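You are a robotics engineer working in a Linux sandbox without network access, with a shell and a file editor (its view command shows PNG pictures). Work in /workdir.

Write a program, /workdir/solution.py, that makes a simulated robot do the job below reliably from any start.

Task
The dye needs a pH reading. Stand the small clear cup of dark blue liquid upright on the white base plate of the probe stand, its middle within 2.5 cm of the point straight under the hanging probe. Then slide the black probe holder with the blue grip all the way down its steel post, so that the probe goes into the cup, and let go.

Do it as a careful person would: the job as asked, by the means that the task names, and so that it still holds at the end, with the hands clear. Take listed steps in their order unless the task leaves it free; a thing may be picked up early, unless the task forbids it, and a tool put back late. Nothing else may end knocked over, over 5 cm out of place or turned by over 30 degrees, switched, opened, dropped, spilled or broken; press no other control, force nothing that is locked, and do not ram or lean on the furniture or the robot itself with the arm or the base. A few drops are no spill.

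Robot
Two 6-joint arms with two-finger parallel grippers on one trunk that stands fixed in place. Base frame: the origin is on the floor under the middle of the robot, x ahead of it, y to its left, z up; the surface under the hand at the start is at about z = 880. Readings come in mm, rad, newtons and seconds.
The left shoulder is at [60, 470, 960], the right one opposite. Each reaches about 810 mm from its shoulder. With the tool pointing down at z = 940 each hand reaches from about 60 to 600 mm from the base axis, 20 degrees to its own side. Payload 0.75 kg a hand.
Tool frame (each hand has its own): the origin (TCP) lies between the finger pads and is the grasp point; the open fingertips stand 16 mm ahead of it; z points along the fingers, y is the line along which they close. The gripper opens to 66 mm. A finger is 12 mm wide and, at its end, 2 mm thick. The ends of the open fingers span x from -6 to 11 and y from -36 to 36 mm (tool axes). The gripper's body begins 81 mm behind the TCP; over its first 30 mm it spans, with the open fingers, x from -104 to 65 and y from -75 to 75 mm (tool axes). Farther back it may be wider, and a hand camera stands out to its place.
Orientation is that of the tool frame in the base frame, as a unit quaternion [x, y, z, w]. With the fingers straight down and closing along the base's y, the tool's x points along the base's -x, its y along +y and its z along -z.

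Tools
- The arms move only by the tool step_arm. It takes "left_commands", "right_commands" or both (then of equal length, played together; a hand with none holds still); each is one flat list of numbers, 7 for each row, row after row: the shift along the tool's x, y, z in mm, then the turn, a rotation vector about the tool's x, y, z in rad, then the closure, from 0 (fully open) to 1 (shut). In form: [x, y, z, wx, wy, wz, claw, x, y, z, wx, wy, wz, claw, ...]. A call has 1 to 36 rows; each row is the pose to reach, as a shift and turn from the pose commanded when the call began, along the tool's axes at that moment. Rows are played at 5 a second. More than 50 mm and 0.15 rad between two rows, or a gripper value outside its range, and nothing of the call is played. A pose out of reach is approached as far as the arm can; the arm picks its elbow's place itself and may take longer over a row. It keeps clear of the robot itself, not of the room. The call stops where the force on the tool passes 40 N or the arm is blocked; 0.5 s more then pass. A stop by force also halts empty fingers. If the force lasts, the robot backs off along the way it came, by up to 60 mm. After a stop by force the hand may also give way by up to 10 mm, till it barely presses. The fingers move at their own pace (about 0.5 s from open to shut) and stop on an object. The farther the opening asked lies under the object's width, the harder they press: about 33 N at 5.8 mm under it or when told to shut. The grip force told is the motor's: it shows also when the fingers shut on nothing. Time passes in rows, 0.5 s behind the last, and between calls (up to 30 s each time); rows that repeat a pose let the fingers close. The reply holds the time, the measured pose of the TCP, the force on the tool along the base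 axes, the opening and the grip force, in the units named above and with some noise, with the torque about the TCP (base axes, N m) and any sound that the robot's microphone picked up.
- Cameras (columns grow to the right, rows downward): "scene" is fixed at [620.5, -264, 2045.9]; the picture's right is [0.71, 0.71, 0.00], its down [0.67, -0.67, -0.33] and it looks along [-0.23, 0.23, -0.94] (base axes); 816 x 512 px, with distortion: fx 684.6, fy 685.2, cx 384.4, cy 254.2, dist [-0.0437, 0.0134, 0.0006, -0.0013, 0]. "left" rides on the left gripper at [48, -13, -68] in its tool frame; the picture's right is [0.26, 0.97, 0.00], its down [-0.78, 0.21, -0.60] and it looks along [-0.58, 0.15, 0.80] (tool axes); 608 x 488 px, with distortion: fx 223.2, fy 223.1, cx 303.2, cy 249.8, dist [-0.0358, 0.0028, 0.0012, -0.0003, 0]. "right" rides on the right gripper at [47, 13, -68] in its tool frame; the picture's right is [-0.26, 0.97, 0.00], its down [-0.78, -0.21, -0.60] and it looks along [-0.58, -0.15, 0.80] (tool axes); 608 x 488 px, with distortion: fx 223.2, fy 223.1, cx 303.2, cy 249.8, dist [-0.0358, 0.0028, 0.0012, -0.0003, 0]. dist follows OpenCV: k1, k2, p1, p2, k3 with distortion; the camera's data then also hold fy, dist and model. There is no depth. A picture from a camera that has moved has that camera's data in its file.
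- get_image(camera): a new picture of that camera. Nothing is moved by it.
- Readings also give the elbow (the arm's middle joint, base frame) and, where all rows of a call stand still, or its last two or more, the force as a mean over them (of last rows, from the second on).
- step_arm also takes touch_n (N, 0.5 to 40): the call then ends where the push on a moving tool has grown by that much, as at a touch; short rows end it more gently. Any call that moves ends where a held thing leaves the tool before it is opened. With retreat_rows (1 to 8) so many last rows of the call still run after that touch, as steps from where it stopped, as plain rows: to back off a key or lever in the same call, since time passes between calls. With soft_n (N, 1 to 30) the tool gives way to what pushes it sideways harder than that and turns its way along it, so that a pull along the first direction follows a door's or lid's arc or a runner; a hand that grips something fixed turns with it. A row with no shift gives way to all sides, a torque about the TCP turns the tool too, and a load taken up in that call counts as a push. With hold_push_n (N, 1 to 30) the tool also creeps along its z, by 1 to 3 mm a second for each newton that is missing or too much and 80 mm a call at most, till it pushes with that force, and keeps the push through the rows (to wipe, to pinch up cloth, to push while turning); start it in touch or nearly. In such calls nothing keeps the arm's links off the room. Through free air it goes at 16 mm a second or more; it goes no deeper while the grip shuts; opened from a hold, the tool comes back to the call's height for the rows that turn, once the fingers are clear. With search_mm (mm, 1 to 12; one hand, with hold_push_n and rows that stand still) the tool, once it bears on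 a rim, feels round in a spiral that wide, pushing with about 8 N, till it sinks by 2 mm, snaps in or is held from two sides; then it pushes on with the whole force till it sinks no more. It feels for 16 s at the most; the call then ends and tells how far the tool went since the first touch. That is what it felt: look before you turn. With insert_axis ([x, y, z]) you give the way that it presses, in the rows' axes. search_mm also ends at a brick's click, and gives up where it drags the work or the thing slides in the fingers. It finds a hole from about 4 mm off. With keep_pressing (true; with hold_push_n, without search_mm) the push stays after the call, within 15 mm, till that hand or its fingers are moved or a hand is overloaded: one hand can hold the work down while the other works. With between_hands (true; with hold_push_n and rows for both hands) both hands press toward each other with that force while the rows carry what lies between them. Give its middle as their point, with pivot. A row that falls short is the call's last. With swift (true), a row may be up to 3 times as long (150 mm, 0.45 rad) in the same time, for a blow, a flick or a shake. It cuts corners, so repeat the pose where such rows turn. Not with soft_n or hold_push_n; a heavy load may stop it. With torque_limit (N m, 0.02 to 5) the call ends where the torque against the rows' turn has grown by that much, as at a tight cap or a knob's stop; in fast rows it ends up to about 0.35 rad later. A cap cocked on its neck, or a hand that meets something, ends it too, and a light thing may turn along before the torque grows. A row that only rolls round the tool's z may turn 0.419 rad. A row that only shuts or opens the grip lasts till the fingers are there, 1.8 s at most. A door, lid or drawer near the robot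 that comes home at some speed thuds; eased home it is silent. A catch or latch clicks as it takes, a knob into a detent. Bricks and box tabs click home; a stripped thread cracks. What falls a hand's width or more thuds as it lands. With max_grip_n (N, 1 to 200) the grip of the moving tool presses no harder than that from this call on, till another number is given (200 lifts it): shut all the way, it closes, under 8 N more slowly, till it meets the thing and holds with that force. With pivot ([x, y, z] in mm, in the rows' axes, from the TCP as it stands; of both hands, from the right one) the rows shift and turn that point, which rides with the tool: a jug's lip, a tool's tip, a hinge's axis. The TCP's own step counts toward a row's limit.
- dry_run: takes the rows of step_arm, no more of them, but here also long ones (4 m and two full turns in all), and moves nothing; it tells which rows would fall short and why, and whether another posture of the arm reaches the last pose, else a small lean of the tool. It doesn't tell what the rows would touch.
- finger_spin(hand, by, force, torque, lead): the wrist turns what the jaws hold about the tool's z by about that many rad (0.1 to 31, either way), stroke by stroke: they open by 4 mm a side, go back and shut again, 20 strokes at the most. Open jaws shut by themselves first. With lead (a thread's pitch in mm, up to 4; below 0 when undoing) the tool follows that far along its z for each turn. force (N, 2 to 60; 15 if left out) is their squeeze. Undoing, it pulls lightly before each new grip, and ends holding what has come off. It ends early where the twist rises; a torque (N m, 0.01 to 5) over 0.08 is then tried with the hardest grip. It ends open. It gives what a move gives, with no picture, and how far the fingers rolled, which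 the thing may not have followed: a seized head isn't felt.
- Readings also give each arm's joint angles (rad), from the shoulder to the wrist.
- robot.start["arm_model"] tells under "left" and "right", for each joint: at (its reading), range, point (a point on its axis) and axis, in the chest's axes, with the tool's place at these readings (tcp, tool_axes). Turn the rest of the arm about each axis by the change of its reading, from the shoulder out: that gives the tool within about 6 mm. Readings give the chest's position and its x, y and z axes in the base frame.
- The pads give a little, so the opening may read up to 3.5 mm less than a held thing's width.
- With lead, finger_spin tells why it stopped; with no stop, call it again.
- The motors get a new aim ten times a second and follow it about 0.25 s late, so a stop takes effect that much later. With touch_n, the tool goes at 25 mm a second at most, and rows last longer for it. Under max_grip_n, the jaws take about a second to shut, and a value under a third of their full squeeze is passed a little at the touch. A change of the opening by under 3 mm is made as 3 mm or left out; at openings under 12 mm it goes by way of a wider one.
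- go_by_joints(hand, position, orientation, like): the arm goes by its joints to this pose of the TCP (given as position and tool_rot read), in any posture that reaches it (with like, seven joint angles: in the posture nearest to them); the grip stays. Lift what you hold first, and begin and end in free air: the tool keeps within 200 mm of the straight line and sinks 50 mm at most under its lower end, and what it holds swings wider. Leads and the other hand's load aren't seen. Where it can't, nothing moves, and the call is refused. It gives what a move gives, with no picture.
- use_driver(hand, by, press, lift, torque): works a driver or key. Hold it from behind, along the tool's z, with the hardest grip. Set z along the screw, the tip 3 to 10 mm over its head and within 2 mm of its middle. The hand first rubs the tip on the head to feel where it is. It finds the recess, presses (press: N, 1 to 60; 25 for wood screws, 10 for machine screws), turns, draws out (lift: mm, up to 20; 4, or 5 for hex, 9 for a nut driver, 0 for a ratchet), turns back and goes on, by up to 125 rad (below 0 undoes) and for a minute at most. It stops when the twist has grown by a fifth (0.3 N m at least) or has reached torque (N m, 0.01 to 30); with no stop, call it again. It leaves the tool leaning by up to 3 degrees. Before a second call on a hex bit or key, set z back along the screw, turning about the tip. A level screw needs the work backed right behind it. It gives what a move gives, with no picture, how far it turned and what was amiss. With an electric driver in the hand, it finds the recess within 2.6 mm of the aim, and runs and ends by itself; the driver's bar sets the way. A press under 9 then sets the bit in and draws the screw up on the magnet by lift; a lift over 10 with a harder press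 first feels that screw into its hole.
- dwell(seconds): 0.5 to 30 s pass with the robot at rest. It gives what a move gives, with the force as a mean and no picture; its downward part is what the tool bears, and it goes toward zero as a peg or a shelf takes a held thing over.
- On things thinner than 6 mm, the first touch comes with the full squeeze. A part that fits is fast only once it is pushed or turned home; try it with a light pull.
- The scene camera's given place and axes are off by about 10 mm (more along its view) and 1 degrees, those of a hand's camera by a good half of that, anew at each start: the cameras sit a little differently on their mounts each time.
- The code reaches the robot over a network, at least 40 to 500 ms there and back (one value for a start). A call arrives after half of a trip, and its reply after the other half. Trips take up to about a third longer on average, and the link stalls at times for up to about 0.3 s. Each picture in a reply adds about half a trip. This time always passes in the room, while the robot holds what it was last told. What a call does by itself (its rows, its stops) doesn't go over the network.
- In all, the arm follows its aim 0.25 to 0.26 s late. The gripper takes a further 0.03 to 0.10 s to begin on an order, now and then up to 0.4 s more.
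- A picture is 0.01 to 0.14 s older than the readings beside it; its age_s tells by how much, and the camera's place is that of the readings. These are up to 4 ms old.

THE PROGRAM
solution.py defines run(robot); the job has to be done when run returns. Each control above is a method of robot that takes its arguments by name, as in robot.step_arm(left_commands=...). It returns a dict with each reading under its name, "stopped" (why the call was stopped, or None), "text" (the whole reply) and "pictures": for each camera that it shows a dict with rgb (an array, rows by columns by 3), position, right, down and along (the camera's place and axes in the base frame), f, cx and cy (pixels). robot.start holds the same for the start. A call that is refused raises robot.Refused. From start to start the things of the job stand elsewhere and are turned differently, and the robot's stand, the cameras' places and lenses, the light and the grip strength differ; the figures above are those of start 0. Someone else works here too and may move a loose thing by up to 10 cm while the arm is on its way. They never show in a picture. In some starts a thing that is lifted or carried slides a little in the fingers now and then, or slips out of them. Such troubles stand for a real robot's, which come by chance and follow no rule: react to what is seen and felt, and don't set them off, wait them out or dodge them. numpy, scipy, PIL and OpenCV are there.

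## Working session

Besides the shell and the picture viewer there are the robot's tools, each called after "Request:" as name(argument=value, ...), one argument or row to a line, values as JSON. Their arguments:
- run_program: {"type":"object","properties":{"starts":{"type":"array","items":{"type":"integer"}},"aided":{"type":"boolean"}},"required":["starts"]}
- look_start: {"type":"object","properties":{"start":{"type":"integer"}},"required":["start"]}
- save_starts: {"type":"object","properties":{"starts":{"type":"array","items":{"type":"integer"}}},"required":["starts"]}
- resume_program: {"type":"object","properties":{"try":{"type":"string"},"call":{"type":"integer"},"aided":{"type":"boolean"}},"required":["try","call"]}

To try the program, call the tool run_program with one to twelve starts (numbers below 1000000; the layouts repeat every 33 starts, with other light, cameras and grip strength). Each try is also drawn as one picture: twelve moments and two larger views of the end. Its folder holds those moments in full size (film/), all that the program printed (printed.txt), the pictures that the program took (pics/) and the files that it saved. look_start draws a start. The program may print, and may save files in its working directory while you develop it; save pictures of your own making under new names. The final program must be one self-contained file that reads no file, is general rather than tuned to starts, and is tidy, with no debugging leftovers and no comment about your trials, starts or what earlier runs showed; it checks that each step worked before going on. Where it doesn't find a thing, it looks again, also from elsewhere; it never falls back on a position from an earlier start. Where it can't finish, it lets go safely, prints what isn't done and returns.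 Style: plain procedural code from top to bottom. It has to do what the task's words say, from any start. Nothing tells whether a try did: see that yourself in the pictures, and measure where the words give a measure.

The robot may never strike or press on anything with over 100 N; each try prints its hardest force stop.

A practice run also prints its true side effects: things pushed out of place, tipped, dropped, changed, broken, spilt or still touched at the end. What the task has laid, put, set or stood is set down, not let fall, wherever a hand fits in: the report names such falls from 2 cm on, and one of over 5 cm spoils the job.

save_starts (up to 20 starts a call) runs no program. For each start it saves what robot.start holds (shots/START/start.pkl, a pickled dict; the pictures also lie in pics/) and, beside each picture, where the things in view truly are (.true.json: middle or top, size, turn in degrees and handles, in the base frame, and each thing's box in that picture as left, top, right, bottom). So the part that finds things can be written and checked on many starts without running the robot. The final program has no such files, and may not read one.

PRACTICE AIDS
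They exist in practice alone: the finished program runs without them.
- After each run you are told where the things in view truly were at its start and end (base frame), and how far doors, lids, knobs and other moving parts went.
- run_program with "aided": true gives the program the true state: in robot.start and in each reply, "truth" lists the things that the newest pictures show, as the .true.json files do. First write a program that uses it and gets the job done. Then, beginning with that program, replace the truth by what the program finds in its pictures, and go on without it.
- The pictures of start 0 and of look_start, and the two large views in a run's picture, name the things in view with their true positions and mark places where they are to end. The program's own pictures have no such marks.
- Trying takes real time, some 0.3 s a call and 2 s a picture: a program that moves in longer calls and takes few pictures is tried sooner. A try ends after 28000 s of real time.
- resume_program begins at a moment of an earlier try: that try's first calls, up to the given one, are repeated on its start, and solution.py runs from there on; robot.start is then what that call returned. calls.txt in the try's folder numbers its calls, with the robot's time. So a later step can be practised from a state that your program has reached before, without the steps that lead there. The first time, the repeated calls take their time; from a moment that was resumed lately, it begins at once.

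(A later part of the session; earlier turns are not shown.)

Request:
run_program(
  starts=[1,3,4,5,7,10,15,18,20,28],
  aided=true,
)

```text
start 1: the program ran to its end; ended at 105 s after 69 calls; force stops 0; side effects: none; picture: runs/013_start1/film.png
truly, at the start (base frame, mm): sample cup middle [408.0, 133.0, 923.0], turned -83.0 degrees; pH meter stand top [566.0, 170.0, 892.0], turned -90.0 degrees; pH electrode arm middle [614.0, 165.0, 1174.0], slid to 0.0 (shut 0.0, open 122.0); buffer cup middle [416.0, 413.0, 923.0], turned -90.0 degrees; buffer bottle cap middle [466.0, 710.0, 1043.0], turned -90.0 degrees; flower food jug middle [496.0, -270.0, 950.0], turned -90.0 degrees; buffer bottle middle [466.0, 710.0, 964.0], turned -90.0 degrees; pH meter calibrate button middle [642.0, 479.0, 959.0], slid to -0.0 (shut 0.0, open 4.0); pH meter power switch middle [642.0, 551.0, 963.0], turned to 0.0 degrees (shut 0.0, open 90.0)
truly, at the end (base frame, mm): sample cup middle [572.0, 171.0, 935.0], turned -59.0 degrees; pH meter stand top [566.0, 170.0, 892.0], turned -90.0 degrees; pH electrode arm middle [614.0, 165.0, 1052.0], slid to 122.0 (shut 0.0, open 122.0); flower food jug middle [496.0, -270.0, 950.0], turned -90.0 degrees; buffer cup middle [416.0, 413.0, 923.0], turned -90.0 degrees
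truly, parts that move: pH electrode arm slides from 0 (shut) to 122 (open) mm: 0 at the start, 0 to 122 on the way, 122 at the end; pH meter calibrate button slides from 0 (shut) to 4 (open) mm: -0 at the start, -0 to -0 on the way, -0 at the end; pH meter power switch turns from 0 (shut) to 90 (open) degrees: 0 at the start, 0 to 0 on the way, 0 at the end
Trouble: the cup does not hang in the fingers as it should.
Done: the cup stands under the probe and the holder is all the way down.

start 3: the program ran to its end; ended at 122 s after 68 calls; force stops 0; side effects: none; picture: runs/013_start3/film.png
truly, at the start (base frame, mm): sample cup middle [513.0, -34.0, 923.0], turned 71.0 degrees; pH meter stand top [566.0, 120.0, 892.0], turned -90.0 degrees; pH electrode arm middle [614.0, 115.0, 1174.0], slid to 0.0 (shut 0.0, open 122.0); buffer bottle cap middle [466.0, 660.0, 1043.0], turned -90.0 degrees; buffer bottle middle [466.0, 660.0, 964.0], turned -90.0 degrees; flower food jug middle [496.0, -320.0, 950.0], turned -90.0 degrees; buffer cup middle [504.0, 320.0, 923.0], turned -90.0 degrees; pH meter power switch middle [642.0, 501.0, 963.0], turned to 0.0 degrees (shut 0.0, open 90.0); pH meter calibrate button middle [642.0, 429.0, 959.0], slid to -0.0 (shut 0.0, open 4.0)
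truly, at the end (base frame, mm): sample cup middle [567.0, 120.0, 935.0], turned 87.0 degrees; pH meter stand top [566.0, 120.0, 892.0], turned -90.0 degrees; pH electrode arm middle [614.0, 115.0, 1052.0], slid to 122.0 (shut 0.0, open 122.0); flower food jug middle [496.0, -320.0, 950.0], turned -90.0 degrees; buffer cup middle [504.0, 320.0, 923.0], turned -90.0 degrees
truly, parts that move: pH electrode arm slides from 0 (shut) to 122 (open) mm: 0 at the start, 0 to 122 on the way, 122 at the end; pH meter power switch turns from 0 (shut) to 90 (open) degrees: 0 at the start, 0 to 0 on the way, 0 at the end; pH meter calibrate button slides from 0 (shut) to 4 (open) mm: -0 at the start, -0 to -0 on the way, -0 at the end
Done: the cup stands under the probe and the holder is all the way down.

start 4: the program ran to its end; ended at 194 s after 131 calls; force stops 1, the hardest at 40 N; side effects: none; picture: runs/013_start4/film.png
truly, at the start (base frame, mm): sample cup middle [426.0, -195.0, 923.0], turned -155.0 degrees; pH meter stand top [566.0, 120.0, 892.0], turned -90.0 degrees; pH electrode arm middle [614.0, 115.0, 1174.0], slid to 0.0 (shut 0.0, open 122.0); buffer bottle middle [466.0, 660.0, 964.0], turned -90.0 degrees; flower food jug middle [496.0, -320.0, 950.0], turned -90.0 degrees; buffer cup middle [416.0, 193.0, 923.0], turned -90.0 degrees; pH meter power switch middle [642.0, 501.0, 963.0], turned to 0.0 degrees (shut 0.0, open 90.0); pH meter calibrate button middle [642.0, 429.0, 959.0], slid to -0.0 (shut 0.0, open 4.0)
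truly, at the end (base frame, mm): sample cup middle [566.0, 120.0, 935.0], turned -102.0 degrees; pH meter stand top [566.0, 120.0, 892.0], turned -90.0 degrees; pH electrode arm middle [614.0, 115.0, 1052.0], slid to 122.0 (shut 0.0, open 122.0); buffer cup middle [416.0, 193.0, 923.0], turned -90.0 degrees; flower food jug middle [496.0, -320.0, 950.0], turned -90.0 degrees
truly, parts that move: pH electrode arm slides from 0 (shut) to 122 (open) mm: 0 at the start, 0 to 122 on the way, 122 at the end; pH meter power switch turns from 0 (shut) to 90 (open) degrees: 0 at the start, 0 to 0 on the way, 0 at the end; pH meter calibrate button slides from 0 (shut) to 4 (open) mm: -0 at the start, -0 to -0 on the way, -0 at the end
Trouble: the holder is only 8 mm down.
Done: the cup stands under the probe and the holder is all the way down.

start 5: the program ran to its end; ended at 160 s after 104 calls; force stops 0; side effects: none; picture: runs/013_start5/film.png
truly, at the start (base frame, mm): sample cup middle [568.0, -91.0, 923.0], turned 52.0 degrees; pH meter stand top [616.0, 220.0, 892.0], turned -90.0 degrees; pH electrode arm middle [664.0, 215.0, 1174.0], slid to 0.0 (shut 0.0, open 122.0); buffer cup middle [510.0, 420.0, 923.0], turned -90.0 degrees; flower food jug middle [546.0, -220.0, 950.0], turned -90.0 degrees; buffer bottle middle [516.0, 760.0, 964.0], turned -90.0 degrees; pH meter calibrate button middle [692.0, 529.0, 959.0], slid to -0.0 (shut 0.0, open 4.0)
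truly, at the end (base frame, mm): sample cup middle [617.0, 222.0, 935.0], turned 87.0 degrees; pH meter stand top [616.0, 220.0, 892.0], turned -90.0 degrees; pH electrode arm middle [664.0, 215.0, 1052.0], slid to 122.0 (shut 0.0, open 122.0); buffer cup middle [510.0, 420.0, 923.0], turned -90.0 degrees; flower food jug middle [546.0, -220.0, 950.0], turned -90.0 degrees
truly, parts that move: pH electrode arm slides from 0 (shut) to 122 (open) mm: 0 at the start, 0 to 122 on the way, 122 at the end; pH meter calibrate button slides from 0 (shut) to 4 (open) mm: -0 at the start, -0 to -0 on the way, -0 at the end; pH meter power switch turns from 0 (shut) to 90 (open) degrees: 0 at the start, 0 to 0 on the way, 0 at the end
Done: the cup stands under the probe and the holder is all the way down.

start 7: the program ran to its end; ended at 118 s after 68 calls; force stops 0; side effects: none; picture: runs/013_start7/film.png
truly, at the start (base frame, mm): sample cup middle [399.0, -68.0, 923.0], turned -158.0 degrees; pH meter stand top [566.0, 170.0, 892.0], turned -90.0 degrees; pH electrode arm middle [614.0, 165.0, 1174.0], slid to 0.0 (shut 0.0, open 122.0); buffer bottle cap middle [466.0, 710.0, 1043.0], turned -90.0 degrees; flower food jug middle [496.0, -270.0, 950.0], turned -90.0 degrees; buffer bottle middle [466.0, 710.0, 964.0], turned -90.0 degrees; buffer cup middle [416.0, 216.0, 923.0], turned -90.0 degrees; pH meter calibrate button middle [642.0, 479.0, 959.0], slid to -0.0 (shut 0.0, open 4.0); pH meter power switch middle [642.0, 551.0, 963.0], turned to 0.0 degrees (shut 0.0, open 90.0)
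truly, at the end (base frame, mm): sample cup middle [569.0, 171.0, 935.0], turned -124.0 degrees; pH meter stand top [566.0, 170.0, 892.0], turned -90.0 degrees; pH electrode arm middle [614.0, 165.0, 1052.0], slid to 122.0 (shut 0.0, open 122.0); buffer cup middle [416.0, 216.0, 923.0], turned -90.0 degrees; flower food jug middle [496.0, -270.0, 950.0], turned -90.0 degrees
truly, parts that move: pH electrode arm slides from 0 (shut) to 122 (open) mm: 0 at the start, 0 to 122 on the way, 122 at the end; pH meter calibrate button slides from 0 (shut) to 4 (open) mm: -0 at the start, -0 to -0 on the way, -0 at the end; pH meter power switch turns from 0 (shut) to 90 (open) degrees: 0 at the start, 0 to 0 on the way, 0 at the end
Done: the cup stands under the probe and the holder is all the way down.

start 10: the program ran to its end; ended at 257 s after 186 calls; force stops 8, the hardest at 40 N; side effects: something was spilt; picture: runs/013_start10/film.png
truly, at the start (base frame, mm): sample cup middle [595.0, -72.0, 923.0], turned 63.0 degrees; pH meter stand top [566.0, 120.0, 892.0], turned -90.0 degrees; pH electrode arm middle [614.0, 115.0, 1174.0], slid to 0.0 (shut 0.0, open 122.0); buffer bottle cap middle [466.0, 660.0, 1043.0], turned -90.0 degrees; buffer bottle middle [466.0, 660.0, 964.0], turned -90.0 degrees; flower food jug middle [496.0, -320.0, 950.0], turned -90.0 degrees; buffer cup middle [416.0, 242.0, 923.0], turned -90.0 degrees; pH meter power switch middle [642.0, 501.0, 963.0], turned to 0.0 degrees (shut 0.0, open 90.0); pH meter calibrate button middle [642.0, 429.0, 959.0], slid to -0.0 (shut 0.0, open 4.0)
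truly, at the end (base frame, mm): sample cup middle [570.0, 114.0, 935.0], turned 104.0 degrees; pH meter stand top [566.0, 120.0, 892.0], turned -90.0 degrees; pH electrode arm middle [614.0, 115.0, 1052.0], slid to 122.0 (shut 0.0, open 122.0); buffer cup middle [416.0, 242.0, 923.0], turned -90.0 degrees; flower food jug middle [496.0, -320.0, 950.0], turned -90.0 degrees
truly, parts that move: pH electrode arm slides from 0 (shut) to 122 (open) mm: 0 at the start, 0 to 122 on the way, 122 at the end; pH meter power switch turns from 0 (shut) to 90 (open) degrees: 0 at the start, 0 to 0 on the way, 0 at the end; pH meter calibrate button slides from 0 (shut) to 4 (open) mm: -0 at the start, -0 to -0 on the way, -0 at the end
Trouble: the fingers met something on their way over the rim.
Trouble: the fingers met something on their way over the rim.
Trouble: the fingers met something on their way over the rim.
Trouble while getting clear: the right hand stays 96 mm from where it should go.
Trouble: the holder is only 17 mm down.
Done: the cup stands under the probe and the holder is all the way down.

start 15: the program ran to its end; ended at 109 s after 70 calls; force stops 0; side effects: none; picture: runs/013_start15/film.png
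truly, at the start (base frame, mm): sample cup middle [399.0, 73.0, 923.0], turned 11.0 degrees; pH meter stand top [616.0, 220.0, 892.0], turned -90.0 degrees; pH electrode arm middle [664.0, 215.0, 1174.0], slid to 0.0 (shut 0.0, open 122.0); buffer cup middle [413.0, 420.0, 923.0], turned -90.0 degrees; flower food jug middle [546.0, -220.0, 950.0], turned -90.0 degrees; buffer bottle middle [516.0, 760.0, 964.0], turned -90.0 degrees; pH meter calibrate button middle [692.0, 529.0, 959.0], slid to -0.0 (shut 0.0, open 4.0)
truly, at the end (base frame, mm): sample cup middle [614.0, 218.0, 935.0], turned 37.0 degrees; pH meter stand top [616.0, 220.0, 892.0], turned -90.0 degrees; pH electrode arm middle [664.0, 215.0, 1052.0], slid to 122.0 (shut 0.0, open 122.0); buffer cup middle [413.0, 420.0, 923.0], turned -90.0 degrees; flower food jug middle [546.0, -220.0, 950.0], turned -90.0 degrees
truly, parts that move: pH electrode arm slides from 0 (shut) to 122 (open) mm: 0 at the start, 0 to 122 on the way, 122 at the end; pH meter calibrate button slides from 0 (shut) to 4 (open) mm: -0 at the start, -0 to -0 on the way, -0 at the end; pH meter power switch turns from 0 (shut) to 90 (open) degrees: 0 at the start, 0 to 0 on the way, 0 at the end
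Done: the cup stands under the probe and the holder is all the way down.

start 18: the program ran to its end; ended at 101 s after 71 calls; force stops 0; side effects: none; picture: runs/013_start18/film.png
truly, at the start (base frame, mm): sample cup middle [436.0, 131.0, 923.0], turned -130.0 degrees; pH meter stand top [566.0, 170.0, 892.0], turned -90.0 degrees; pH electrode arm middle [614.0, 165.0, 1174.0], slid to 0.0 (shut 0.0, open 122.0); buffer cup middle [355.0, 370.0, 923.0], turned -90.0 degrees; buffer bottle cap middle [466.0, 710.0, 1043.0], turned -90.0 degrees; flower food jug middle [496.0, -270.0, 950.0], turned -90.0 degrees; buffer bottle middle [466.0, 710.0, 964.0], turned -90.0 degrees; pH meter calibrate button middle [642.0, 479.0, 959.0], slid to -0.0 (shut 0.0, open 4.0); pH meter power switch middle [642.0, 551.0, 963.0], turned to 0.0 degrees (shut 0.0, open 90.0)
truly, at the end (base frame, mm): sample cup middle [567.0, 166.0, 935.0], turned -114.0 degrees; pH meter stand top [566.0, 170.0, 892.0], turned -90.0 degrees; pH electrode arm middle [614.0, 165.0, 1052.0], slid to 122.0 (shut 0.0, open 122.0); buffer cup middle [355.0, 370.0, 923.0], turned -90.0 degrees; flower food jug middle [496.0, -270.0, 950.0], turned -90.0 degrees
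truly, parts that move: pH electrode arm slides from 0 (shut) to 122 (open) mm: 0 at the start, 0 to 122 on the way, 122 at the end; pH meter calibrate button slides from 0 (shut) to 4 (open) mm: -0 at the start, -0 to -0 on the way, -0 at the end; pH meter power switch turns from 0 (shut) to 90 (open) degrees: 0 at the start, 0 to 0 on the way, 0 at the end
Done: the cup stands under the probe and the holder is all the way down.

start 20: the program ran to its end; ended at 115 s after 69 calls; force stops 0; side effects: none; picture: runs/013_start20/film.png
truly, at the start (base frame, mm): sample cup middle [336.0, -116.0, 923.0], turned 155.0 degrees; pH meter stand top [566.0, 170.0, 892.0], turned -90.0 degrees; pH electrode arm middle [614.0, 165.0, 1174.0], slid to 0.0 (shut 0.0, open 122.0); buffer cup middle [335.0, 370.0, 923.0], turned -90.0 degrees; buffer bottle cap middle [466.0, 710.0, 1043.0], turned -90.0 degrees; flower food jug middle [496.0, -270.0, 950.0], turned -90.0 degrees; buffer bottle middle [466.0, 710.0, 964.0], turned -90.0 degrees; pH meter calibrate button middle [642.0, 479.0, 959.0], slid to -0.0 (shut 0.0, open 4.0); pH meter power switch middle [642.0, 551.0, 963.0], turned to 0.0 degrees (shut 0.0, open 90.0)
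truly, at the end (base frame, mm): sample cup middle [567.0, 170.0, 935.0], turned -170.0 degrees; pH meter stand top [566.0, 170.0, 892.0], turned -90.0 degrees; pH electrode arm middle [614.0, 165.0, 1052.0], slid to 122.0 (shut 0.0, open 122.0); buffer cup middle [335.0, 370.0, 923.0], turned -90.0 degrees; flower food jug middle [496.0, -270.0, 950.0], turned -90.0 degrees
truly, parts that move: pH electrode arm slides from 0 (shut) to 122 (open) mm: 0 at the start, 0 to 122 on the way, 122 at the end; pH meter calibrate button slides from 0 (shut) to 4 (open) mm: -0 at the start, -0 to -0 on the way, -0 at the end; pH meter power switch turns from 0 (shut) to 90 (open) degrees: 0 at the start, 0 to 0 on the way, 0 at the end
Done: the cup stands under the probe and the holder is all the way down.

start 28: the program ran to its end; ended at 273 s after 166 calls; force stops 0; side effects: spilled 5 ml or g; something was spilt; picture: runs/013_start28/film.png
truly, at the start (base frame, mm): sample cup middle [376.0, -196.0, 923.0], turned 116.0 degrees; pH meter stand top [566.0, 170.0, 892.0], turned -90.0 degrees; pH electrode arm middle [614.0, 165.0, 1174.0], slid to 0.0 (shut 0.0, open 122.0); buffer bottle cap middle [466.0, 710.0, 1043.0], turned -90.0 degrees; flower food jug middle [496.0, -270.0, 950.0], turned -90.0 degrees; buffer bottle middle [466.0, 710.0, 964.0], turned -90.0 degrees; buffer cup middle [416.0, 198.0, 923.0], turned -90.0 degrees; pH meter calibrate button middle [642.0, 479.0, 959.0], slid to -0.0 (shut 0.0, open 4.0); pH meter power switch middle [642.0, 551.0, 963.0], turned to 0.0 degrees (shut 0.0, open 90.0)
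truly, at the end (base frame, mm): sample cup middle [565.0, 171.0, 935.0], turned 165.0 degrees; pH meter stand top [566.0, 170.0, 892.0], turned -90.0 degrees; pH electrode arm middle [614.0, 165.0, 1052.0], slid to 122.0 (shut 0.0, open 122.0); buffer cup middle [416.0, 198.0, 923.0], turned -90.0 degrees; flower food jug middle [496.0, -270.0, 950.0], turned -90.0 degrees
truly, parts that move: pH electrode arm slides from 0 (shut) to 122 (open) mm: 0 at the start, 0 to 122 on the way, 122 at the end; pH meter calibrate button slides from 0 (shut) to 4 (open) mm: -0 at the start, -0 to -0 on the way, -0 at the end; pH meter power switch turns from 0 (shut) to 90 (open) degrees: 0 at the start, 0 to 0 on the way, 0 at the end
Trouble: the cup slipped out of the fingers.
Trouble: the cup slipped out of the fingers.
Done: the cup stands under the probe and the holder is all the way down.
```

```bash
cd /workdir && cut -c1-170 runs/013_start10/spy.txt | sed 's/turn \[[^]]*\] //' | head -135
```

```text
find_things
go_home
go_home
      TRUE cup [595.0, -72.0, 923.0] tilt 0 [880.0, 965.0]
  locate stand [565.4 106.2 892. ] d [565.4 106.2   0. ] skew [-0.2  0.1 -0. ] drop 0.0 score 0.96 seen 1.00 match 0.96 #0
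      TRUE cup [595.0, -72.0, 923.0] tilt 0 [880.0, 965.0]
  locate cup [591.3 -83.  964.4] d [591.3 -83.   -0.6] skew [0. 0. 0.]  score 0.90 seen 1.00 match 0.90 #1
bring_cup_nearer
go_home
take_cup
   glide t 17.4 r [ 495.2 -142.4 1130.5] err [-3.9 -0.7  4.4] 0.2 F [-15. -13. -12.] w 66.0  
      TRUE cup [595.0, -72.0, 923.0] tilt 0 [880.0, 965.0]
  locate fingers [ 501.  -144.1 1132.4] d [ 4.9 -2.9  1.8] skew [0. 0. 0.]  score 0.98 seen 1.00 match 0.98 #2
  locate cup [587.3 -74.3 957.7] d [-4.   8.7 -6.7] skew [1.  1.4 1. ]  score 0.86 seen 1.00 match 0.86 #3
   glide t 21.5 r [ 530.8 -108.8 1064.6] err [2.  2.1 2.4] 0.5 F [-5. -5.  1.] w 66.0  
      TRUE cup [595.0, -72.0, 923.0] tilt 0 [880.0, 965.0]
  locate cup [596.8 -75.5 961.6] d [ 9.5 -1.2  3.9] skew [ 1.6 -0.1 -0.9]  score 0.85 seen 1.00 match 0.85 #4
   glide t 24.4 r [ 560.7  -84.6 1020.7] err [ 1.1 -2.   3.6] 0.4 F [-22. -18.  -8.] w 66.0  
      TRUE cup [595.0, -72.0, 923.0] tilt 0 [880.0, 965.0]
  locate cup [596.5 -75.1 962.3] d [-0.3  0.4  0.7] skew [ 1.7 -0.1 -0.8]  score 0.83 seen 1.00 match 0.83 #5
  fingers (32,) 32.0 0.1 [ 561.7  -84.  1021.1] 
   glide t 28.8 r [581.2 -43.1 994.9] err [-0.1  0.8 -1.7] 0.3 F [-26. -24.  -9.] w 32.0  
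      TRUE cup [595.0, -72.0, 923.0] tilt 0 [880.0, 965.0]
  locate cup [597.9 -73.8 963.1] d [1.4 1.2 0.8] skew [ 2.2 -0.3 -1.8]  score 0.83 seen 0.97 match 0.86 #6
   glide t 31.7 r [583.  -41.6 985.5] err [0.3 1.  0.1] 0.5 F [7. 5. 9.] w 32.0  
   glide t 33.0 r [580.9 -40.5 978.9] err [-1.8  2.1  5.5] 0.3 F [-14. -13.  -6.] w 32.0  stopped in row 4 (right hand): the force on the tool passed its limit at 40 N (t
PRINT Trouble: the fingers met something on their way over the rim.
recover
back_off
recover
back_off
   glide t 34.8 r [ 579.4  -40.2 1017.8] err [-1.5  0.3 12.9] 1.1 F [-9. -7. -1.] w 32.0  
   glide t 36.1 r [ 581.9  -39.8 1002.5] err [ 1.   0.7 -2.4] 0.2 F [-7. -6.  1.] w 32.0  
   glide t 38.1 r [ 527.5  -76.  1099.4] err [-0.9 -0.6  2.4] 0.2 F [25. 22. 12.] w 32.0  
  fingers (66.0,) 66.0 0.1 [ 526.2  -76.6 1098.3] 
find_things
bring_cup_nearer
go_home
take_cup
   glide t 40.8 r [ 501.1 -138.4 1121.6] err [ 1.1 -0.7  1.2] 0.5 F [17. 16. 10.] w 66.0  
      TRUE cup [595.0, -72.0, 923.0] tilt 0 [880.0, 965.0]
  locate cup [596.5 -74.8 960.1] d [-1.4 -0.9 -3. ] skew [ 2.   0.1 -1.7]  score 0.86 seen 1.00 match 0.86 #7
   glide t 44.5 r [ 532.8 -114.6 1062.3] err [-1.3  0.2  0.3] 0.1 F [-18. -14.  -7.] w 66.0  
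      TRUE cup [595.0, -72.0, 923.0] tilt 0 [880.0, 965.0]
  locate cup [597.1 -74.2 961.5] d [0.7 0.5 1.4] skew [ 2.1 -0.2 -1.6]  score 0.85 seen 1.00 match 0.85 #8
   glide t 47.3 r [ 556.6  -81.6 1016. ] err [-0.9  1.8  0.1] 0.2 F [-21. -17.  -7.] w 66.0  
      TRUE cup [595.0, -72.0, 923.0] tilt 0 [880.0, 965.0]
  locate cup [597.1 -74.6 962.3] d [-0.  -0.4  0.8] skew [ 2.2 -0.2 -1.9]  score 0.84 seen 1.00 match 0.84 #9
  fingers (32,) 32.0 0.1 [ 557.4  -80.7 1016.3] 
   glide t 52.0 r [580.5 -45.6 996.2] err [-0.7 -1.7 -1.1] 0.4 F [-27. -24.  -8.] w 32.0  
      TRUE cup [595.0, -72.0, 923.0] tilt 0 [880.0, 965.0]
  locate cup [598.1 -74.  962.9] d [1.  0.6 0.6] skew [ 2.4 -0.4 -2.1]  score 0.76 seen 0.90 match 0.85 #10
   glide t 54.8 r [582.6 -42.3 986.9] err [0.4 1.  1. ] 0.2 F [6. 5. 8.] w 32.0  
   glide t 56.1 r [581.6 -43.2 978.6] err [-0.6  0.1  4.7] 0.3 F [-17. -16.  -7.] w 32.0  stopped in row 4 (right hand): the force on the tool passed its limit at 40 N (t
PRINT Trouble: the fingers met something on their way over the rim.
recover
back_off
recover
back_off
   glide t 57.7 r [ 580.9  -44.1 1016. ] err [-0.7 -0.9 11.4] 0.7 F [-27. -22. -10.] w 32.0  
   glide t 58.8 r [ 581.3  -42.  1005.6] err [-0.3  1.2  1. ] 0.6 F [6. 6. 8.] w 32.0  
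   glide t 60.0 r [ 573.7  -47.5 1005.1] err [ 47.5  33.  -88.9] 0.8 F [-25. -20.  -8.] w 32.0  stopped in row 3 (right hand): the force on the tool passed its limit at 4
   glide t 62.0 r [ 526.1  -81.  1095.5] err [-0.1 -0.5  1.5] 0.7 F [24. 20.  9.] w 32.0  
  fingers (66.0,) 66.0 0.0 [ 524.7  -80.6 1095.1] 
find_things
bring_cup_nearer
go_home
take_cup
   glide t 64.7 r [ 502.5 -136.5 1122. ] err [2.4 1.3 1.8] 0.6 F [17. 15.  9.] w 66.0  
      TRUE cup [595.0, -72.0, 923.0] tilt 0 [880.0, 965.0]
  locate cup [599.3 -75.1 962.1] d [ 1.2 -1.1 -0.8] skew [ 2.2 -0.5 -2.3]  score 0.86 seen 1.00 match 0.86 #11
   glide t 68.1 r [ 536.6 -117.  1063.8] err [-0.3 -1.8 -0.2] 0.4 F [-20. -14.  -8.] w 66.0  
      TRUE cup [595.0, -72.0, 923.0] tilt 0 [880.0, 965.0]
  locate cup [597.2 -74.1 961.7] d [-2.1  1.  -0.4] skew [ 2.3 -0.2 -1.9]  score 0.85 seen 1.00 match 0.85 #12
   glide t 70.8 r [ 555.8  -82.6 1017. ] err [-1.8  0.8  0.9] 0.5 F [-20. -16.  -6.] w 66.0  
      TRUE cup [595.0, -72.0, 923.0] tilt 0 [880.0, 965.0]
  locate cup [597.2 -74.1 962.6] d [-0.   0.1  0.9] skew [ 2.4 -0.2 -2.1]  score 0.85 seen 1.00 match 0.85 #13
  fingers (32,) 32.0 0.1 [ 556.3  -80.8 1016.1] 
   glide t 75.3 r [580.4 -45.5 997. ] err [-0.9 -2.1 -0.5] 0.2 F [-26. -23.  -9.] w 32.0  
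      TRUE cup [595.0, -72.0, 923.0] tilt 0 [880.0, 965.0]
  locate cup [598.  -73.8 963. ] d [0.8 0.3 0.4] skew [ 2.5 -0.4 -2.3]  score 0.73 seen 0.87 match 0.85 #14
   glide t 78.1 r [582.7 -42.6 985.9] err [ 0.6  0.5 -0. ] 0.2 F [6. 4. 7.] w 32.0  
   glide t 79.3 r [581.7 -43.5 980.2] err [-0.4 -0.4  6.3] 0.2 F [-21. -18.  -8.] w 32.0  stopped in row 3 (right hand): the force on the tool passed its limit at 40 N (t
PRINT Trouble: the fingers met something on their way over the rim.
recover
back_off
recover
back_off
   glide t 81.0 r [ 580.7  -43.2 1016.5] err [-1.   0.3 10.3] 0.7 F [-28. -24. -10.] w 32.0  
   glide t 82.0 r [ 581.6  -43.8 1001. ] err [-0.1 -0.3 -5.2] 0.4 F [-26. -22.  -9.] w 32.0  
   glide t 83.2 r [ 577.2  -47.  1006.6] err [ 51.2  33.7 -88.8] 0.7 F [-28. -23. -10.] w 32.0  stopped in row 3 (right hand): the force on the tool passed its limit at 4
   glide t 84.3 r [ 570.3  -52.7 1015.1] err [ 44.3  28.  -80.3] 0.8 F [-25. -22.  -9.] w 32.0  stopped in row 3 (right hand): the force on the tool passed its limit at 4
PRINT Trouble while getting clear: the right hand stays 96 mm from where it should go.
find_things
bring_cup_nearer
go_home
take_cup
   glide t 86.3 r [ 500.3 -138.4 1123.4] err [ 0.2 -0.7  3.2] 0.8 F [18. 16.  8.] w 32.0  
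      TRUE cup [595.0, -72.0, 923.0] tilt 0 [880.0, 965.0]
  locate cup [599.  -73.9 961.5] d [ 1.  -0.2 -1.5] skew [ 2.4 -0.4 -2.3]  score 0.91 seen 1.00 match 0.91 #15
   glide t 89.8 r [ 538.1 -112.6 1065.3] err [1.5 1.5 2. ] 0.3 F [-19. -14.  -9.] w 32.0  
      TRUE cup [595.0, -72.0, 923.0] tilt 0 [880.0, 965.0]
  locate cup [597.9 -74.4 961.7] d [-1.1 -0.5  0.2] skew [ 2.3 -0.3 -2.3]  score 0.90 seen 1.00 match 0.90 #16
   glide t 92.5 r [ 556.2  -84.3 1015.2] err [-2.1 -0.7 -0.9] 0.2 F [-19. -16.  -5.] w 32.0  
      TRUE cup [595.0, -72.0, 923.0] tilt 0 [880.0, 965.0]
  locate cup [597.1 -74.  962.4] d [-0.8  0.4  0.6] skew [ 2.5 -0.2 -2.2]  score 0.85 seen 1.00 match 0.85 #17
  fingers (32,) 32.0 0.1 [ 556.6  -83.5 1016.1] 
   glide t 96.7 r [579.6 -43.4 994.4] err [-1.6 -0.  -2.9] 0.6 F [-26. -23.  -9.] w 32.0  
      TRUE cup [595.0, -72.0, 923.0] tilt 0 [880.0, 965.0]
  locate cup [597.7 -73.7 962.9] d [0.6 0.3 0.5] skew [ 2.5 -0.4 -2.2]  score 0.74 seen 0.88 match 0.84 #18
   glide t 99.5 r [583.6 -45.1 987.4] err [ 1.8 -2.1  1.6] 0.3 F [-10.  -9.  -4.] w 32.0  stopped in row 2 (right hand): the force on the tool passed its limit at 40 N (t
   glide t 100.4 r [581.3 -42.1 987.1] err [-0.5  0.9  1.3] 0.4 F [-1. -2. -1.] w 32.0  
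   glide t 101.9 r [580.6 -41.4 976.8] err [-1.2  1.6  3. ] 0.2 F [12.  9.  7.] w 32.0  
   glide t 103.2 r [580.5 -42.2 964.1] err [-1.3  0.8 -1.7] 0.3 F [11.  9.  6.] w 32.0  
   glide t 104.0 r [582.7 -45.  961.3] err [ 0.9 -2.  -0.5] 0.2 F [-4. -3. -0.] w 32.0  
  fingers (0,) 4.9 32.9 [583.5 -44.7 961.1] 
   glide t 106.5 r [582.8 -45.6 989. ] err [-0.7 -1.2  2.9] 0.3 F [-28. -22.  -9.] w 4.9  
      TRUE cup [600.0, -66.0, 932.0] tilt 9 [884.0, 979.0]
  locate cup [598.1 -71.8 979.1] d [  1.1   2.  -12.6] skew [ 2.5 -0.4 -2.2]  score 0.59 seen 1.00 match 0.59 #19
  held tilt 3.4 depth 9.2
   glide t 111.5 r [392.5 -49.5 999.2] err [-1.2  0.  -1.2] 0.2 F [13. 18.  0.] w 2.2  
      TRUE cup [415.0, -63.0, 941.0] tilt 7 [894.0, 988.0]
  locate cup [415.3 -70.7 984. ] d [ 2.3  1.8 -4.1] skew [ 2.5  0.2 -2.2]  score 0.77 seen 1.00 match 0.77 #20
  held tilt 3.3 depth 4.9
set_down
   glide t 114.9 r [389.8 -51.2 994.4] err [-0.3  0.6  5. ] 0.9 F [3. 6. 3.] w 0.0  stopped in row 3 (right hand): the held thing left the tool; the commanded pose is now
back_off
  fingers (28,) 27.9 0.1 [390.  -51.3 994.3] 
   glide t 118.0 r [ 387.7  -52.  1025.7] err [-2.1 -0.8  5.3] 0.6 F [ -2.  -0. -11.] w 27.9  
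   glide t 119.8 r [ 343.1  -99.8 1109.2] err [0.2 1.1 0.6] 0.3 F [  2.  -1. -10.] w 27.9  
  fingers (66.0,) 66.0 0.1 [ 342.3 -100.2 1111.3] 
go_home
   glide t 124.5 r [ 300.  -467.1 1154.9] err [-0.2  3.2 -3.4] 0.6 F [-10.   1. -14.] w 66.0  
inspect_plate
   glide t 128.0 l [ 427.5   87.1 1060. ] err [-2.1  1.6  3. ] 0.3 F [-10.  15.  -4.] w 66.0  
```

```bash
cd /workdir && cat > dev/brief.sh <<'EOF'
#!/bin/bash
# brief.sh run : the lines about the held cup
awk '/fingers \(0,\)/{f=1} /^back_off|^lower_probe/{f=0} f||/PRINT|take_cup/' $1/spy.txt | sed -E 's/skew \[[^]]*\] *//; s/; the commanded.*//; s/ +/ /g; s/score [0-9.-]+ seen [0-9.]+ //' | cut -c1-${2:-150}
EOF
chmod +x dev/brief.sh; dev/brief.sh runs/013_start28 | grep -v "w 14\.\|w 15\." ; grep -n "" runs/013_start28/calls.txt | sed -n '18,34p' | cut -c1-200
```

```text
take_cup
 fingers (0,) 3.5 32.9 [ 361.6 -163.6 960.1] 
 glide t 43.5 r [ 361.5 -164. 985.5] err [ 0.3 0.3 -0.2] 0.6 F [ 0. 1. -12.] w 3.5 
 TRUE cup [389.0, -188.0, 950.0] tilt 4 [904.0, 996.0]
 locate cup [ 380.7 -193.5 990.9] d [ 6.3 3.6 -1.8] turn [ 3.4 -6.8 0. ] match 0.60 #7
 held tilt 7.6 depth 21.8
 glide t 48.5 r [387.5 -38.8 991. ] err [-2.2 -0.6 0.3] 0.3 F [-12. -18. -8.] w 3.5 
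 TRUE cup [418.0, -58.0, 955.0] tilt 5 [909.0, 1002.0]
 locate cup [412. -62. 995.7] d [ 0.5 2. -0.8] turn [ 3.1 -6.8 0. ] match 0.70 #8
 held tilt 7.5 depth 20.3
set_down
 glide t 52.5 r [388.9 -36. 977.1] err [-0.4 2.1 0.9] 0.2 F [2. 3. 6.] w 3.5 
 glide t 53.8 r [391.4 -39.6 967.6] err [ 2.1 -1.5 -2.6] 0.1 F [15. 18. 0.] w 3.5 
 glide t 55.1 r [387. -37.8 963.5] err [-2.3 0.3 -1.7] 0.3 F [3. 3. 5.] w 3.5 P 
 glide t 56.7 r [389.1 -38.9 963.8] err [-0.2 -0.8 1.6] 0.2 F [-10. -14. -6.] w 3.5 P 
 glide t 58.2 r [389.1 -38.3 961.1] err [-0.2 -0.2 1.9] 0.2 F [ 6. 8. 10.] w 3.5 P 
 glide t 59.7 r [389.5 -37.4 960.4] err [0.2 0.7 4.2] 0.7 F [ 6. 10. 12.] w 3.5 P 
take_cup
 fingers (0,) 6.6 33.0 [387.2 -93.3 963.4] 
 glide t 105.7 l [387.4 -93.9 986.4] err [-0.1 -0.3 -2.1] 0.4 F [ 0. -1. -10.] w 6.6 
 TRUE cup [417.0, -59.0, 950.0] tilt 5 [903.0, 996.0]
 locate cup [410.2 -67.4 990.4] d [-1.8 -1. 1.7] turn [ 0.2 -0.7 0. ] match 0.86 #16
 held tilt 0.8 depth 19.9
 glide t 110.6 l [415. -26.6 990.5] err [-20.6 -64. 3.2] 15.8 F [ 4. -7. 2.] w 0.0 stopped in row 6 (left hand): the held thing left the tool
PRINT Trouble: the cup slipped out of the fingers.
recover
take_cup
 fingers (0,) 5.9 32.4 [400.1 -65.1 964.7] 
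 glide t 151.3 l [402. -64.8 994. ] err [2. 0.4 4.3] 0.6 F [ 1. -1. 1.] w 0.0 stopped in row 2 (left hand): the held thing left the tool
PRINT Trouble: the cup slipped out of the fingers.
recover
take_cup
 fingers (0,) 5.9 32.9 [404.6 -69.4 966.3] 
 glide t 192.6 l [406.1 -69.8 989.3] err [ 1.4 -0.2 -2. ] 0.5 F [ 0. -1. -11.] w 5.9 
 TRUE cup [436.0, -36.0, 947.0] tilt 1 [904.0, 990.0]
 locate cup [427.7 -45. 988.7] d [ 2.6 -1.9 0.5] turn [-0.2 -0.2 0. ] match 0.88 #29
 held tilt 0.3 depth 15.9
 glide t 197.7 l [435.2 44.3 988. ] err [ 0.5 4.1 -3. ] 0.4 F [ 11. -18. -4.] w 5.2 
 glide t 198.9 l [432.5 37.2 993.3] err [-2.2 -3. 2.3] 0.3 F [-8. 17. -4.] w 5.2 
 TRUE cup [447.0, 79.0, 947.0] tilt 3 [901.0, 992.0]
 locate cup [442.7 69.9 990.3] d [ 4.3 1.3 -1.2] turn [-1.8 -0.9 0. ] match 0.81 #30
 held tilt 2.0 depth 15.5
 glide t 202.4 l [451.4 57.1 997.2] err [ 1.8 2.1 -0.6] 0.3 F [ 9. -18. -2.] w 5.2 
 glide t 205.2 l [ 549.9 125.4 1001. ] err [-0. -2.6 3.2] 0.4 F [-14. 11. -4.] w 5.2 
 TRUE cup [564.0, 168.0, 955.0] tilt 4 [909.0, 1000.0]
 locate cup [561.5 158. 998.2] d [ 1.2 -0.8 -0.1] turn [-1.5 -0.4 0. ] match 0.80 #31
 held tilt 1.6 depth 15.3
set_down
 glide t 208.9 l [549.2 130.3 992.9] err [-0.8 1.5 -2. ] 0.4 F [ 15. -16. -2.] w 5.2 
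 glide t 210.1 l [548.5 127.2 990.2] err [-1.5 -1.6 1.3] 0.6 F [ 2. -2. 5.] w 5.2 
 glide t 211.8 l [548.3 127. 983.1] err [-1.7 -1.8 -0.8] 0.5 F [ 2. -2. 5.] w 5.2 P 
 glide t 213.0 l [549.2 127.8 983. ] err [-0.8 -1. 2.1] 0.1 F [-4. 1. 6.] w 5.2 P 
 glide t 214.6 l [549.7 127.8 983. ] err [-0.3 -1. 5.1] 0.1 F [ 1. -5. 9.] w 5.2 P 
 fingers (0,) 14.7 11.9 [ 596.4 109.6 1187.5] 
PRINT Done: the cup stands under the probe and the holder is all the way down.
18:18 37.5 s step_arm
19:19 39.0 s step_arm
20:20 40.5 s step_arm
21:21 42.2 s step_arm
22:22 43.5 s step_arm
23:23 44.9 s dwell
24:24 45.2 s get_image
25:25 48.5 s step_arm
26:26 50.0 s dwell
27:27 50.4 s get_image
28:28 52.5 s step_arm
29:29 53.8 s step_arm
30:30 55.1 s step_arm
31:31 56.7 s step_arm
32:32 58.2 s step_arm
33:33 59.7 s step_arm
34:34 61.5 s step_arm
```

```bash
cd /workdir && for s in 1 3 4 5 7 10 15 18 20 28; do echo "== $s"; grep -B3 "held tilt" runs/013_start$s/spy.txt | grep -E "held tilt|TRUE|glide" | sed -E 's/ +/ /g; s/err.*F/F/' | paste - - - | cut -c1-170; done
```

```text
== 1
 TRUE cup [406.0, 134.0, 945.0] tilt 1 [901.0, 988.0]	 held tilt 2.4 depth 15.9	 TRUE cup [449.0, 81.0, 949.0] tilt 1 [905.0, 993.0]
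 held tilt 1.4 depth 16.2		
== 3
 glide t 48.8 l [477.7 -72.6 997.3] F [ -0. 2. -12.] w 4.7 	 TRUE cup [511.0, -36.0, 947.0] tilt 2 [903.0, 991.0]	 held tilt 0.2 depth 18.2
 glide t 53.2 l [421.4 -14.5 996.9] F [ 11. -22. -5.] w 4.7 	 TRUE cup [446.0, 33.0, 953.0] tilt 4 [907.0, 999.0]	 held tilt 1.2 depth 17.4
 glide t 59.3 l [543.6 70.9 995.9] F [-15. 15. -3.] w 4.5 	 TRUE cup [566.0, 115.0, 947.0] tilt 3 [902.0, 992.0]	 held tilt 1.2 depth 17.6
== 4
 TRUE cup [433.0, -187.0, 945.0] tilt 2 [901.0, 989.0]	 held tilt 1.6 depth 24.5	 glide t 42.8 r [404.3 -30.9 985.6] F [-14. -18. -8.] w 4.0 
 TRUE cup [427.0, -48.0, 950.0] tilt 3 [905.0, 994.0]	 held tilt 1.4 depth 24.5	 glide t 88.3 l [411.8 -68.6 993.7] F [ -0. 4. -11.] w 5.7 
 TRUE cup [433.0, -45.0, 950.0] tilt 1 [907.0, 993.0]	 held tilt 0.7 depth 16.0	 glide t 92.8 l [433.7 1.1 995.8] F [ 2. -2. -9.] w 5.7 
 TRUE cup [438.0, 33.0, 950.0] tilt 1 [907.0, 993.0]	 held tilt 0.6 depth 16.0	 glide t 98.1 l [557.1 84.1 990.6] F [-18. 15. -4.] w 5.7 
 TRUE cup [564.0, 116.0, 945.0] tilt 0 [902.0, 988.0]	 held tilt 0.3 depth 16.2	
== 5
 glide t 37.3 r [556.6 -61.4 986.8] F [-24. -19. -9.] w 4.3 	 TRUE cup [577.0, -85.0, 945.0] tilt 3 [901.0, 990.0]	 held tilt 3.8 depth 23.6
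 glide t 41.8 r [433.5 -11.2 988.9] F [17. 20. 1.] w 4.3 	 TRUE cup [458.0, -31.0, 948.0] tilt 3 [903.0, 992.0]	 held tilt 3.3 depth 23.9
 glide t 91.2 l [438.2 -53.6 990.7] F [ -0. 1. -11.] w 5.6 	 TRUE cup [458.0, -29.0, 950.0] tilt 2 [906.0, 994.0]	 held tilt 0.9 depth 18.4
 glide t 96.2 l [489.4 101.3 987.5] F [ 12. -16. -3.] w 2.5 	 TRUE cup [504.0, 130.0, 934.0] tilt 3 [889.0, 979.0]	 held tilt 2.2 depth 7.5
 glide t 101.6 l [ 602.1 191.4 1003.2] F [-17. 10. -3.] w 2.2 	 TRUE cup [617.0, 219.0, 949.0] tilt 3 [903.0, 994.0]	 held tilt 2.2 depth 6.4
== 7
 glide t 46.5 l [373.7 -92.8 992.9] F [ -2. 0. -10.] w 5.7 	 TRUE cup [400.0, -67.0, 949.0] tilt 0 [906.0, 991.0]	 held tilt 1.1 depth 16.7
 glide t 51.7 l [439.9 46.7 990.7] F [ 10. -19. -2.] w 5.7 	 TRUE cup [445.0, 85.0, 943.0] tilt 2 [899.0, 986.0]	 held tilt 0.8 depth 17.8
 TRUE cup [572.0, 168.0, 951.0] tilt 1 [908.0, 994.0]	 held tilt 1.1 depth 17.5	
== 10
 glide t 106.5 r [582.8 -45.6 989. ] F [-28. -22. -9.] w 4.9 	 TRUE cup [600.0, -66.0, 932.0] tilt 9 [884.0, 979.0]	 held tilt 3.4 depth 9.2
 glide t 111.5 r [392.5 -49.5 999.2] F [13. 18. 0.] w 2.2 	 TRUE cup [415.0, -63.0, 941.0] tilt 7 [894.0, 988.0]	 held tilt 3.3 depth 4.9
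 glide t 153.7 l [ 396.3 -106.6 996. ] F [ -0. 1. -11.] w 4.9 	 TRUE cup [424.0, -82.0, 949.0] tilt 0 [906.0, 991.0]	 held tilt 0.4 depth 13.6
 glide t 157.5 l [430.4 -3.5 995.5] F [ 12. -24. -3.] w 4.4 	 TRUE cup [446.0, 33.0, 946.0] tilt 4 [901.0, 992.0]	 held tilt 1.6 depth 11.7
 glide t 162.5 l [ 548.9 80.6 1001. ] F [-16. 17. -4.] w 4.3 	 TRUE cup [565.0, 115.0, 951.0] tilt 4 [906.0, 997.0]	 held tilt 1.8 depth 12.0
== 15
 glide t 43.2 l [375.3 45.9 990.6] F [ 0. -0. -11.] w 5.5 	 TRUE cup [397.0, 72.0, 948.0] tilt 0 [906.0, 991.0]	 held tilt 0.3 depth 17.3
 glide t 47.5 l [484.7 97.2 990.4] F [-8. 11. -1.] w 5.5 	 TRUE cup [493.0, 131.0, 947.0] tilt 1 [904.0, 990.0]	 held tilt 0.4 depth 16.8
 glide t 52.8 l [604.9 183.2 992.3] F [-16. 9. -3.] w 5.5 	 TRUE cup [613.0, 216.0, 948.0] tilt 1 [905.0, 991.0]	 held tilt 0.1 depth 17.0
== 18
 glide t 39.5 l [427. 107.3 986.8] F [ 1. -0. -11.] w 4.8 	 TRUE cup [436.0, 128.0, 947.0] tilt 1 [904.0, 990.0]	 held tilt 0.7 depth 17.8
 glide t 42.2 l [442.5 58.4 986.5] F [-8. 15. -3.] w 4.4 	 TRUE cup [444.0, 82.0, 946.0] tilt 1 [903.0, 989.0]	 held tilt 1.4 depth 17.5
 glide t 47.6 l [563.3 142.4 983.1] F [ 18. -15. -3.] w 4.4 	 TRUE cup [566.0, 167.0, 945.0] tilt 1 [902.0, 987.0]	 held tilt 0.3 depth 17.1
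== 20
 glide t 43.0 l [ 308.6 -136.3 987.4] F [ 1. -2. -10.] w 5.6 	 TRUE cup [332.0, -119.0, 947.0] tilt 2 [904.0, 991.0]	 held tilt 1.2 depth 19.0
 glide t 49.1 l [439.9 52.9 987.9] F [ 10. -17. -4.] w 5.6 	 TRUE cup [446.0, 83.0, 947.0] tilt 2 [904.0, 991.0]	 held tilt 1.0 depth 19.1
 glide t 55.6 l [560.1 140. 986.8] F [-1. -0. 3.] w 5.6 	 TRUE cup [566.0, 170.0, 945.0] tilt 2 [901.0, 989.0]	 held tilt 0.6 depth 19.3
== 28
 glide t 43.5 r [ 361.5 -164. 985.5] F [ 0. 1. -12.] w 3.5 	 TRUE cup [389.0, -188.0, 950.0] tilt 4 [904.0, 996.0]	 held tilt 7.6 depth 21.8
 glide t 48.5 r [387.5 -38.8 991. ] F [-12. -18. -8.] w 3.5 	 TRUE cup [418.0, -58.0, 955.0] tilt 5 [909.0, 1002.0]	 held tilt 7.5 depth 20.3
 glide t 105.7 l [387.4 -93.9 986.4] F [ 0. -1. -10.] w 6.6 	 TRUE cup [417.0, -59.0, 950.0] tilt 5 [903.0, 996.0]	 held tilt 0.8 depth 19.9
 glide t 192.6 l [406.1 -69.8 989.3] F [ 0. -1. -11.] w 5.9 	 TRUE cup [436.0, -36.0, 947.0] tilt 1 [904.0, 990.0]	 held tilt 0.3 depth 15.9
 glide t 198.9 l [432.5 37.2 993.3] F [-8. 17. -4.] w 5.2 	 TRUE cup [447.0, 79.0, 947.0] tilt 3 [901.0, 992.0]	 held tilt 2.0 depth 15.5
 glide t 205.2 l [ 549.9 125.4 1001. ] F [-14. 11. -4.] w 5.2 	 TRUE cup [564.0, 168.0, 955.0] tilt 4 [909.0, 1000.0]	 held tilt 1.6 depth 15.3
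```

```bash
cd /workdir && ls runs/013_start28/film runs/013_start28/pics | head -60 | tr '\n' ' '; awk '{print $1,$2,$4}' runs/013_start28/calls.txt | sed -n '58,100p' | tr '\n' ';'; echo; awk '{print $1,$2,$4}' runs/013_start10/calls.txt | sed -n '76,100p' | tr '\n' ';'; grep -n "TRUE" runs/013_start28/spy.txt | cut -c1-80 | sed -n '14,32p'
```

```text
runs/013_start28/film: 00_0s.png 01_17s.png 02_36s.png 03_60s.png 04_76s.png 05_96s.png 06_114s.png 07_138s.png 08_164s.png 09_205s.png 10_242s.png 11_273s.png  runs/013_start28/pics: 000_left.json 000_left.png 000_right.json 000_right.png 000_scene.json 000_scene.png 001_scene.json 001_scene.png 002_scene.json 002_scene.png 006_right.json 006_right.png 010_right.json 010_right.png 013_right.json 013_right.png 019_right.json 019_right.png 029_right.json 029_right.png 033_right.json 033_right.png 051_left.json 051_left.png 055_left.json 055_left.png 059_left.json 059_left.png 062_left.json 062_left.png 069_left.json 069_left.png 079_left.json 079_left.png 090_left.json 090_left.png 093_left.json 093_left.png 097_left.json 097_left.png 100_left.json 100_left.png 105_left.json 105_left.png 122_left.json 58 100.9 step_arm;59 102.4 step_arm;60 104.2 step_arm;61 105.7 step_arm;62 107.1 dwell;63 107.6 get_image;64 110.6 step_arm;65 112.3 step_arm;66 114.2 step_arm;67 115.7 step_arm;68 117.8 step_arm;69 119.5 step_arm;70 121.6 step_arm;71 123.0 dwell;72 123.3 get_image;73 126.1 step_arm;74 127.5 dwell;75 127.9 get_image;76 130.6 step_arm;77 132.0 dwell;78 132.3 get_image;79 134.2 step_arm;80 135.6 dwell;81 136.0 get_image;82 138.1 step_arm;83 139.9 step_arm;84 141.2 dwell;85 141.6 get_image;86 143.3 step_arm;87 144.8 step_arm;88 146.3 step_arm;89 147.4 step_arm;90 149.2 step_arm;91 151.3 step_arm;92 153.0 step_arm;93 154.9 step_arm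;94 156.4 step_arm;95 158.6 step_arm;96 160.3 step_arm;97 162.6 step_arm;98 164.0 dwell;99 164.4 get_image;100 167.3 step_arm;
76 101.9 step_arm;77 103.2 step_arm;78 104.0 step_arm;79 105.5 step_arm;80 106.5 step_arm;81 107.6 dwell;82 107.8 get_image;83 111.5 step_arm;84 112.6 dwell;85 112.8 get_image;86 114.9 step_arm;87 116.3 step_arm;88 118.0 step_arm;89 119.8 step_arm;90 121.3 step_arm;91 124.5 step_arm;92 128.0 step_arm;93 129.1 dwell;94 129.2 get_image;95 131.9 step_arm;96 133.0 dwell;97 133.1 get_image;98 135.4 step_arm;99 136.5 dwell;100 136.6 get_image;81:      TRUE cup [417.0, -59.0, 950.0] tilt 5 [903.0, 996.0]
99:      TRUE cup [430.0, -28.0, 923.0] tilt 0 [880.0, 965.0]
105:      TRUE cup [430.0, -28.0, 923.0] tilt 0 [880.0, 965.0]
108:      TRUE cup [430.0, -28.0, 923.0] tilt 0 [880.0, 965.0]
111:      TRUE cup [430.0, -28.0, 923.0] tilt 0 [880.0, 965.0]
115:      TRUE cup [430.0, -28.0, 923.0] tilt 0 [880.0, 965.0]
137:      TRUE cup [431.0, -34.0, 923.0] tilt 0 [880.0, 965.0]
143:      TRUE cup [431.0, -34.0, 923.0] tilt 0 [880.0, 965.0]
146:      TRUE cup [431.0, -34.0, 923.0] tilt 0 [880.0, 965.0]
149:      TRUE cup [431.0, -34.0, 923.0] tilt 0 [880.0, 965.0]
153:      TRUE cup [431.0, -34.0, 923.0] tilt 0 [880.0, 965.0]
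162:      TRUE cup [436.0, -36.0, 947.0] tilt 1 [904.0, 990.0]
167:      TRUE cup [447.0, 79.0, 947.0] tilt 3 [901.0, 992.0]
172:      TRUE cup [564.0, 168.0, 955.0] tilt 4 [909.0, 1000.0]
189:      TRUE cup [565.0, 171.0, 935.0] tilt 0 [892.0, 977.0]
195:      TRUE cup [565.0, 171.0, 935.0] tilt 0 [892.0, 977.0]
199:      TRUE cup [565.0, 171.0, 935.0] tilt 0 [892.0, 977.0]
216:      TRUE cup [565.0, 171.0, 935.0] tilt 0 [892.0, 977.0]
```

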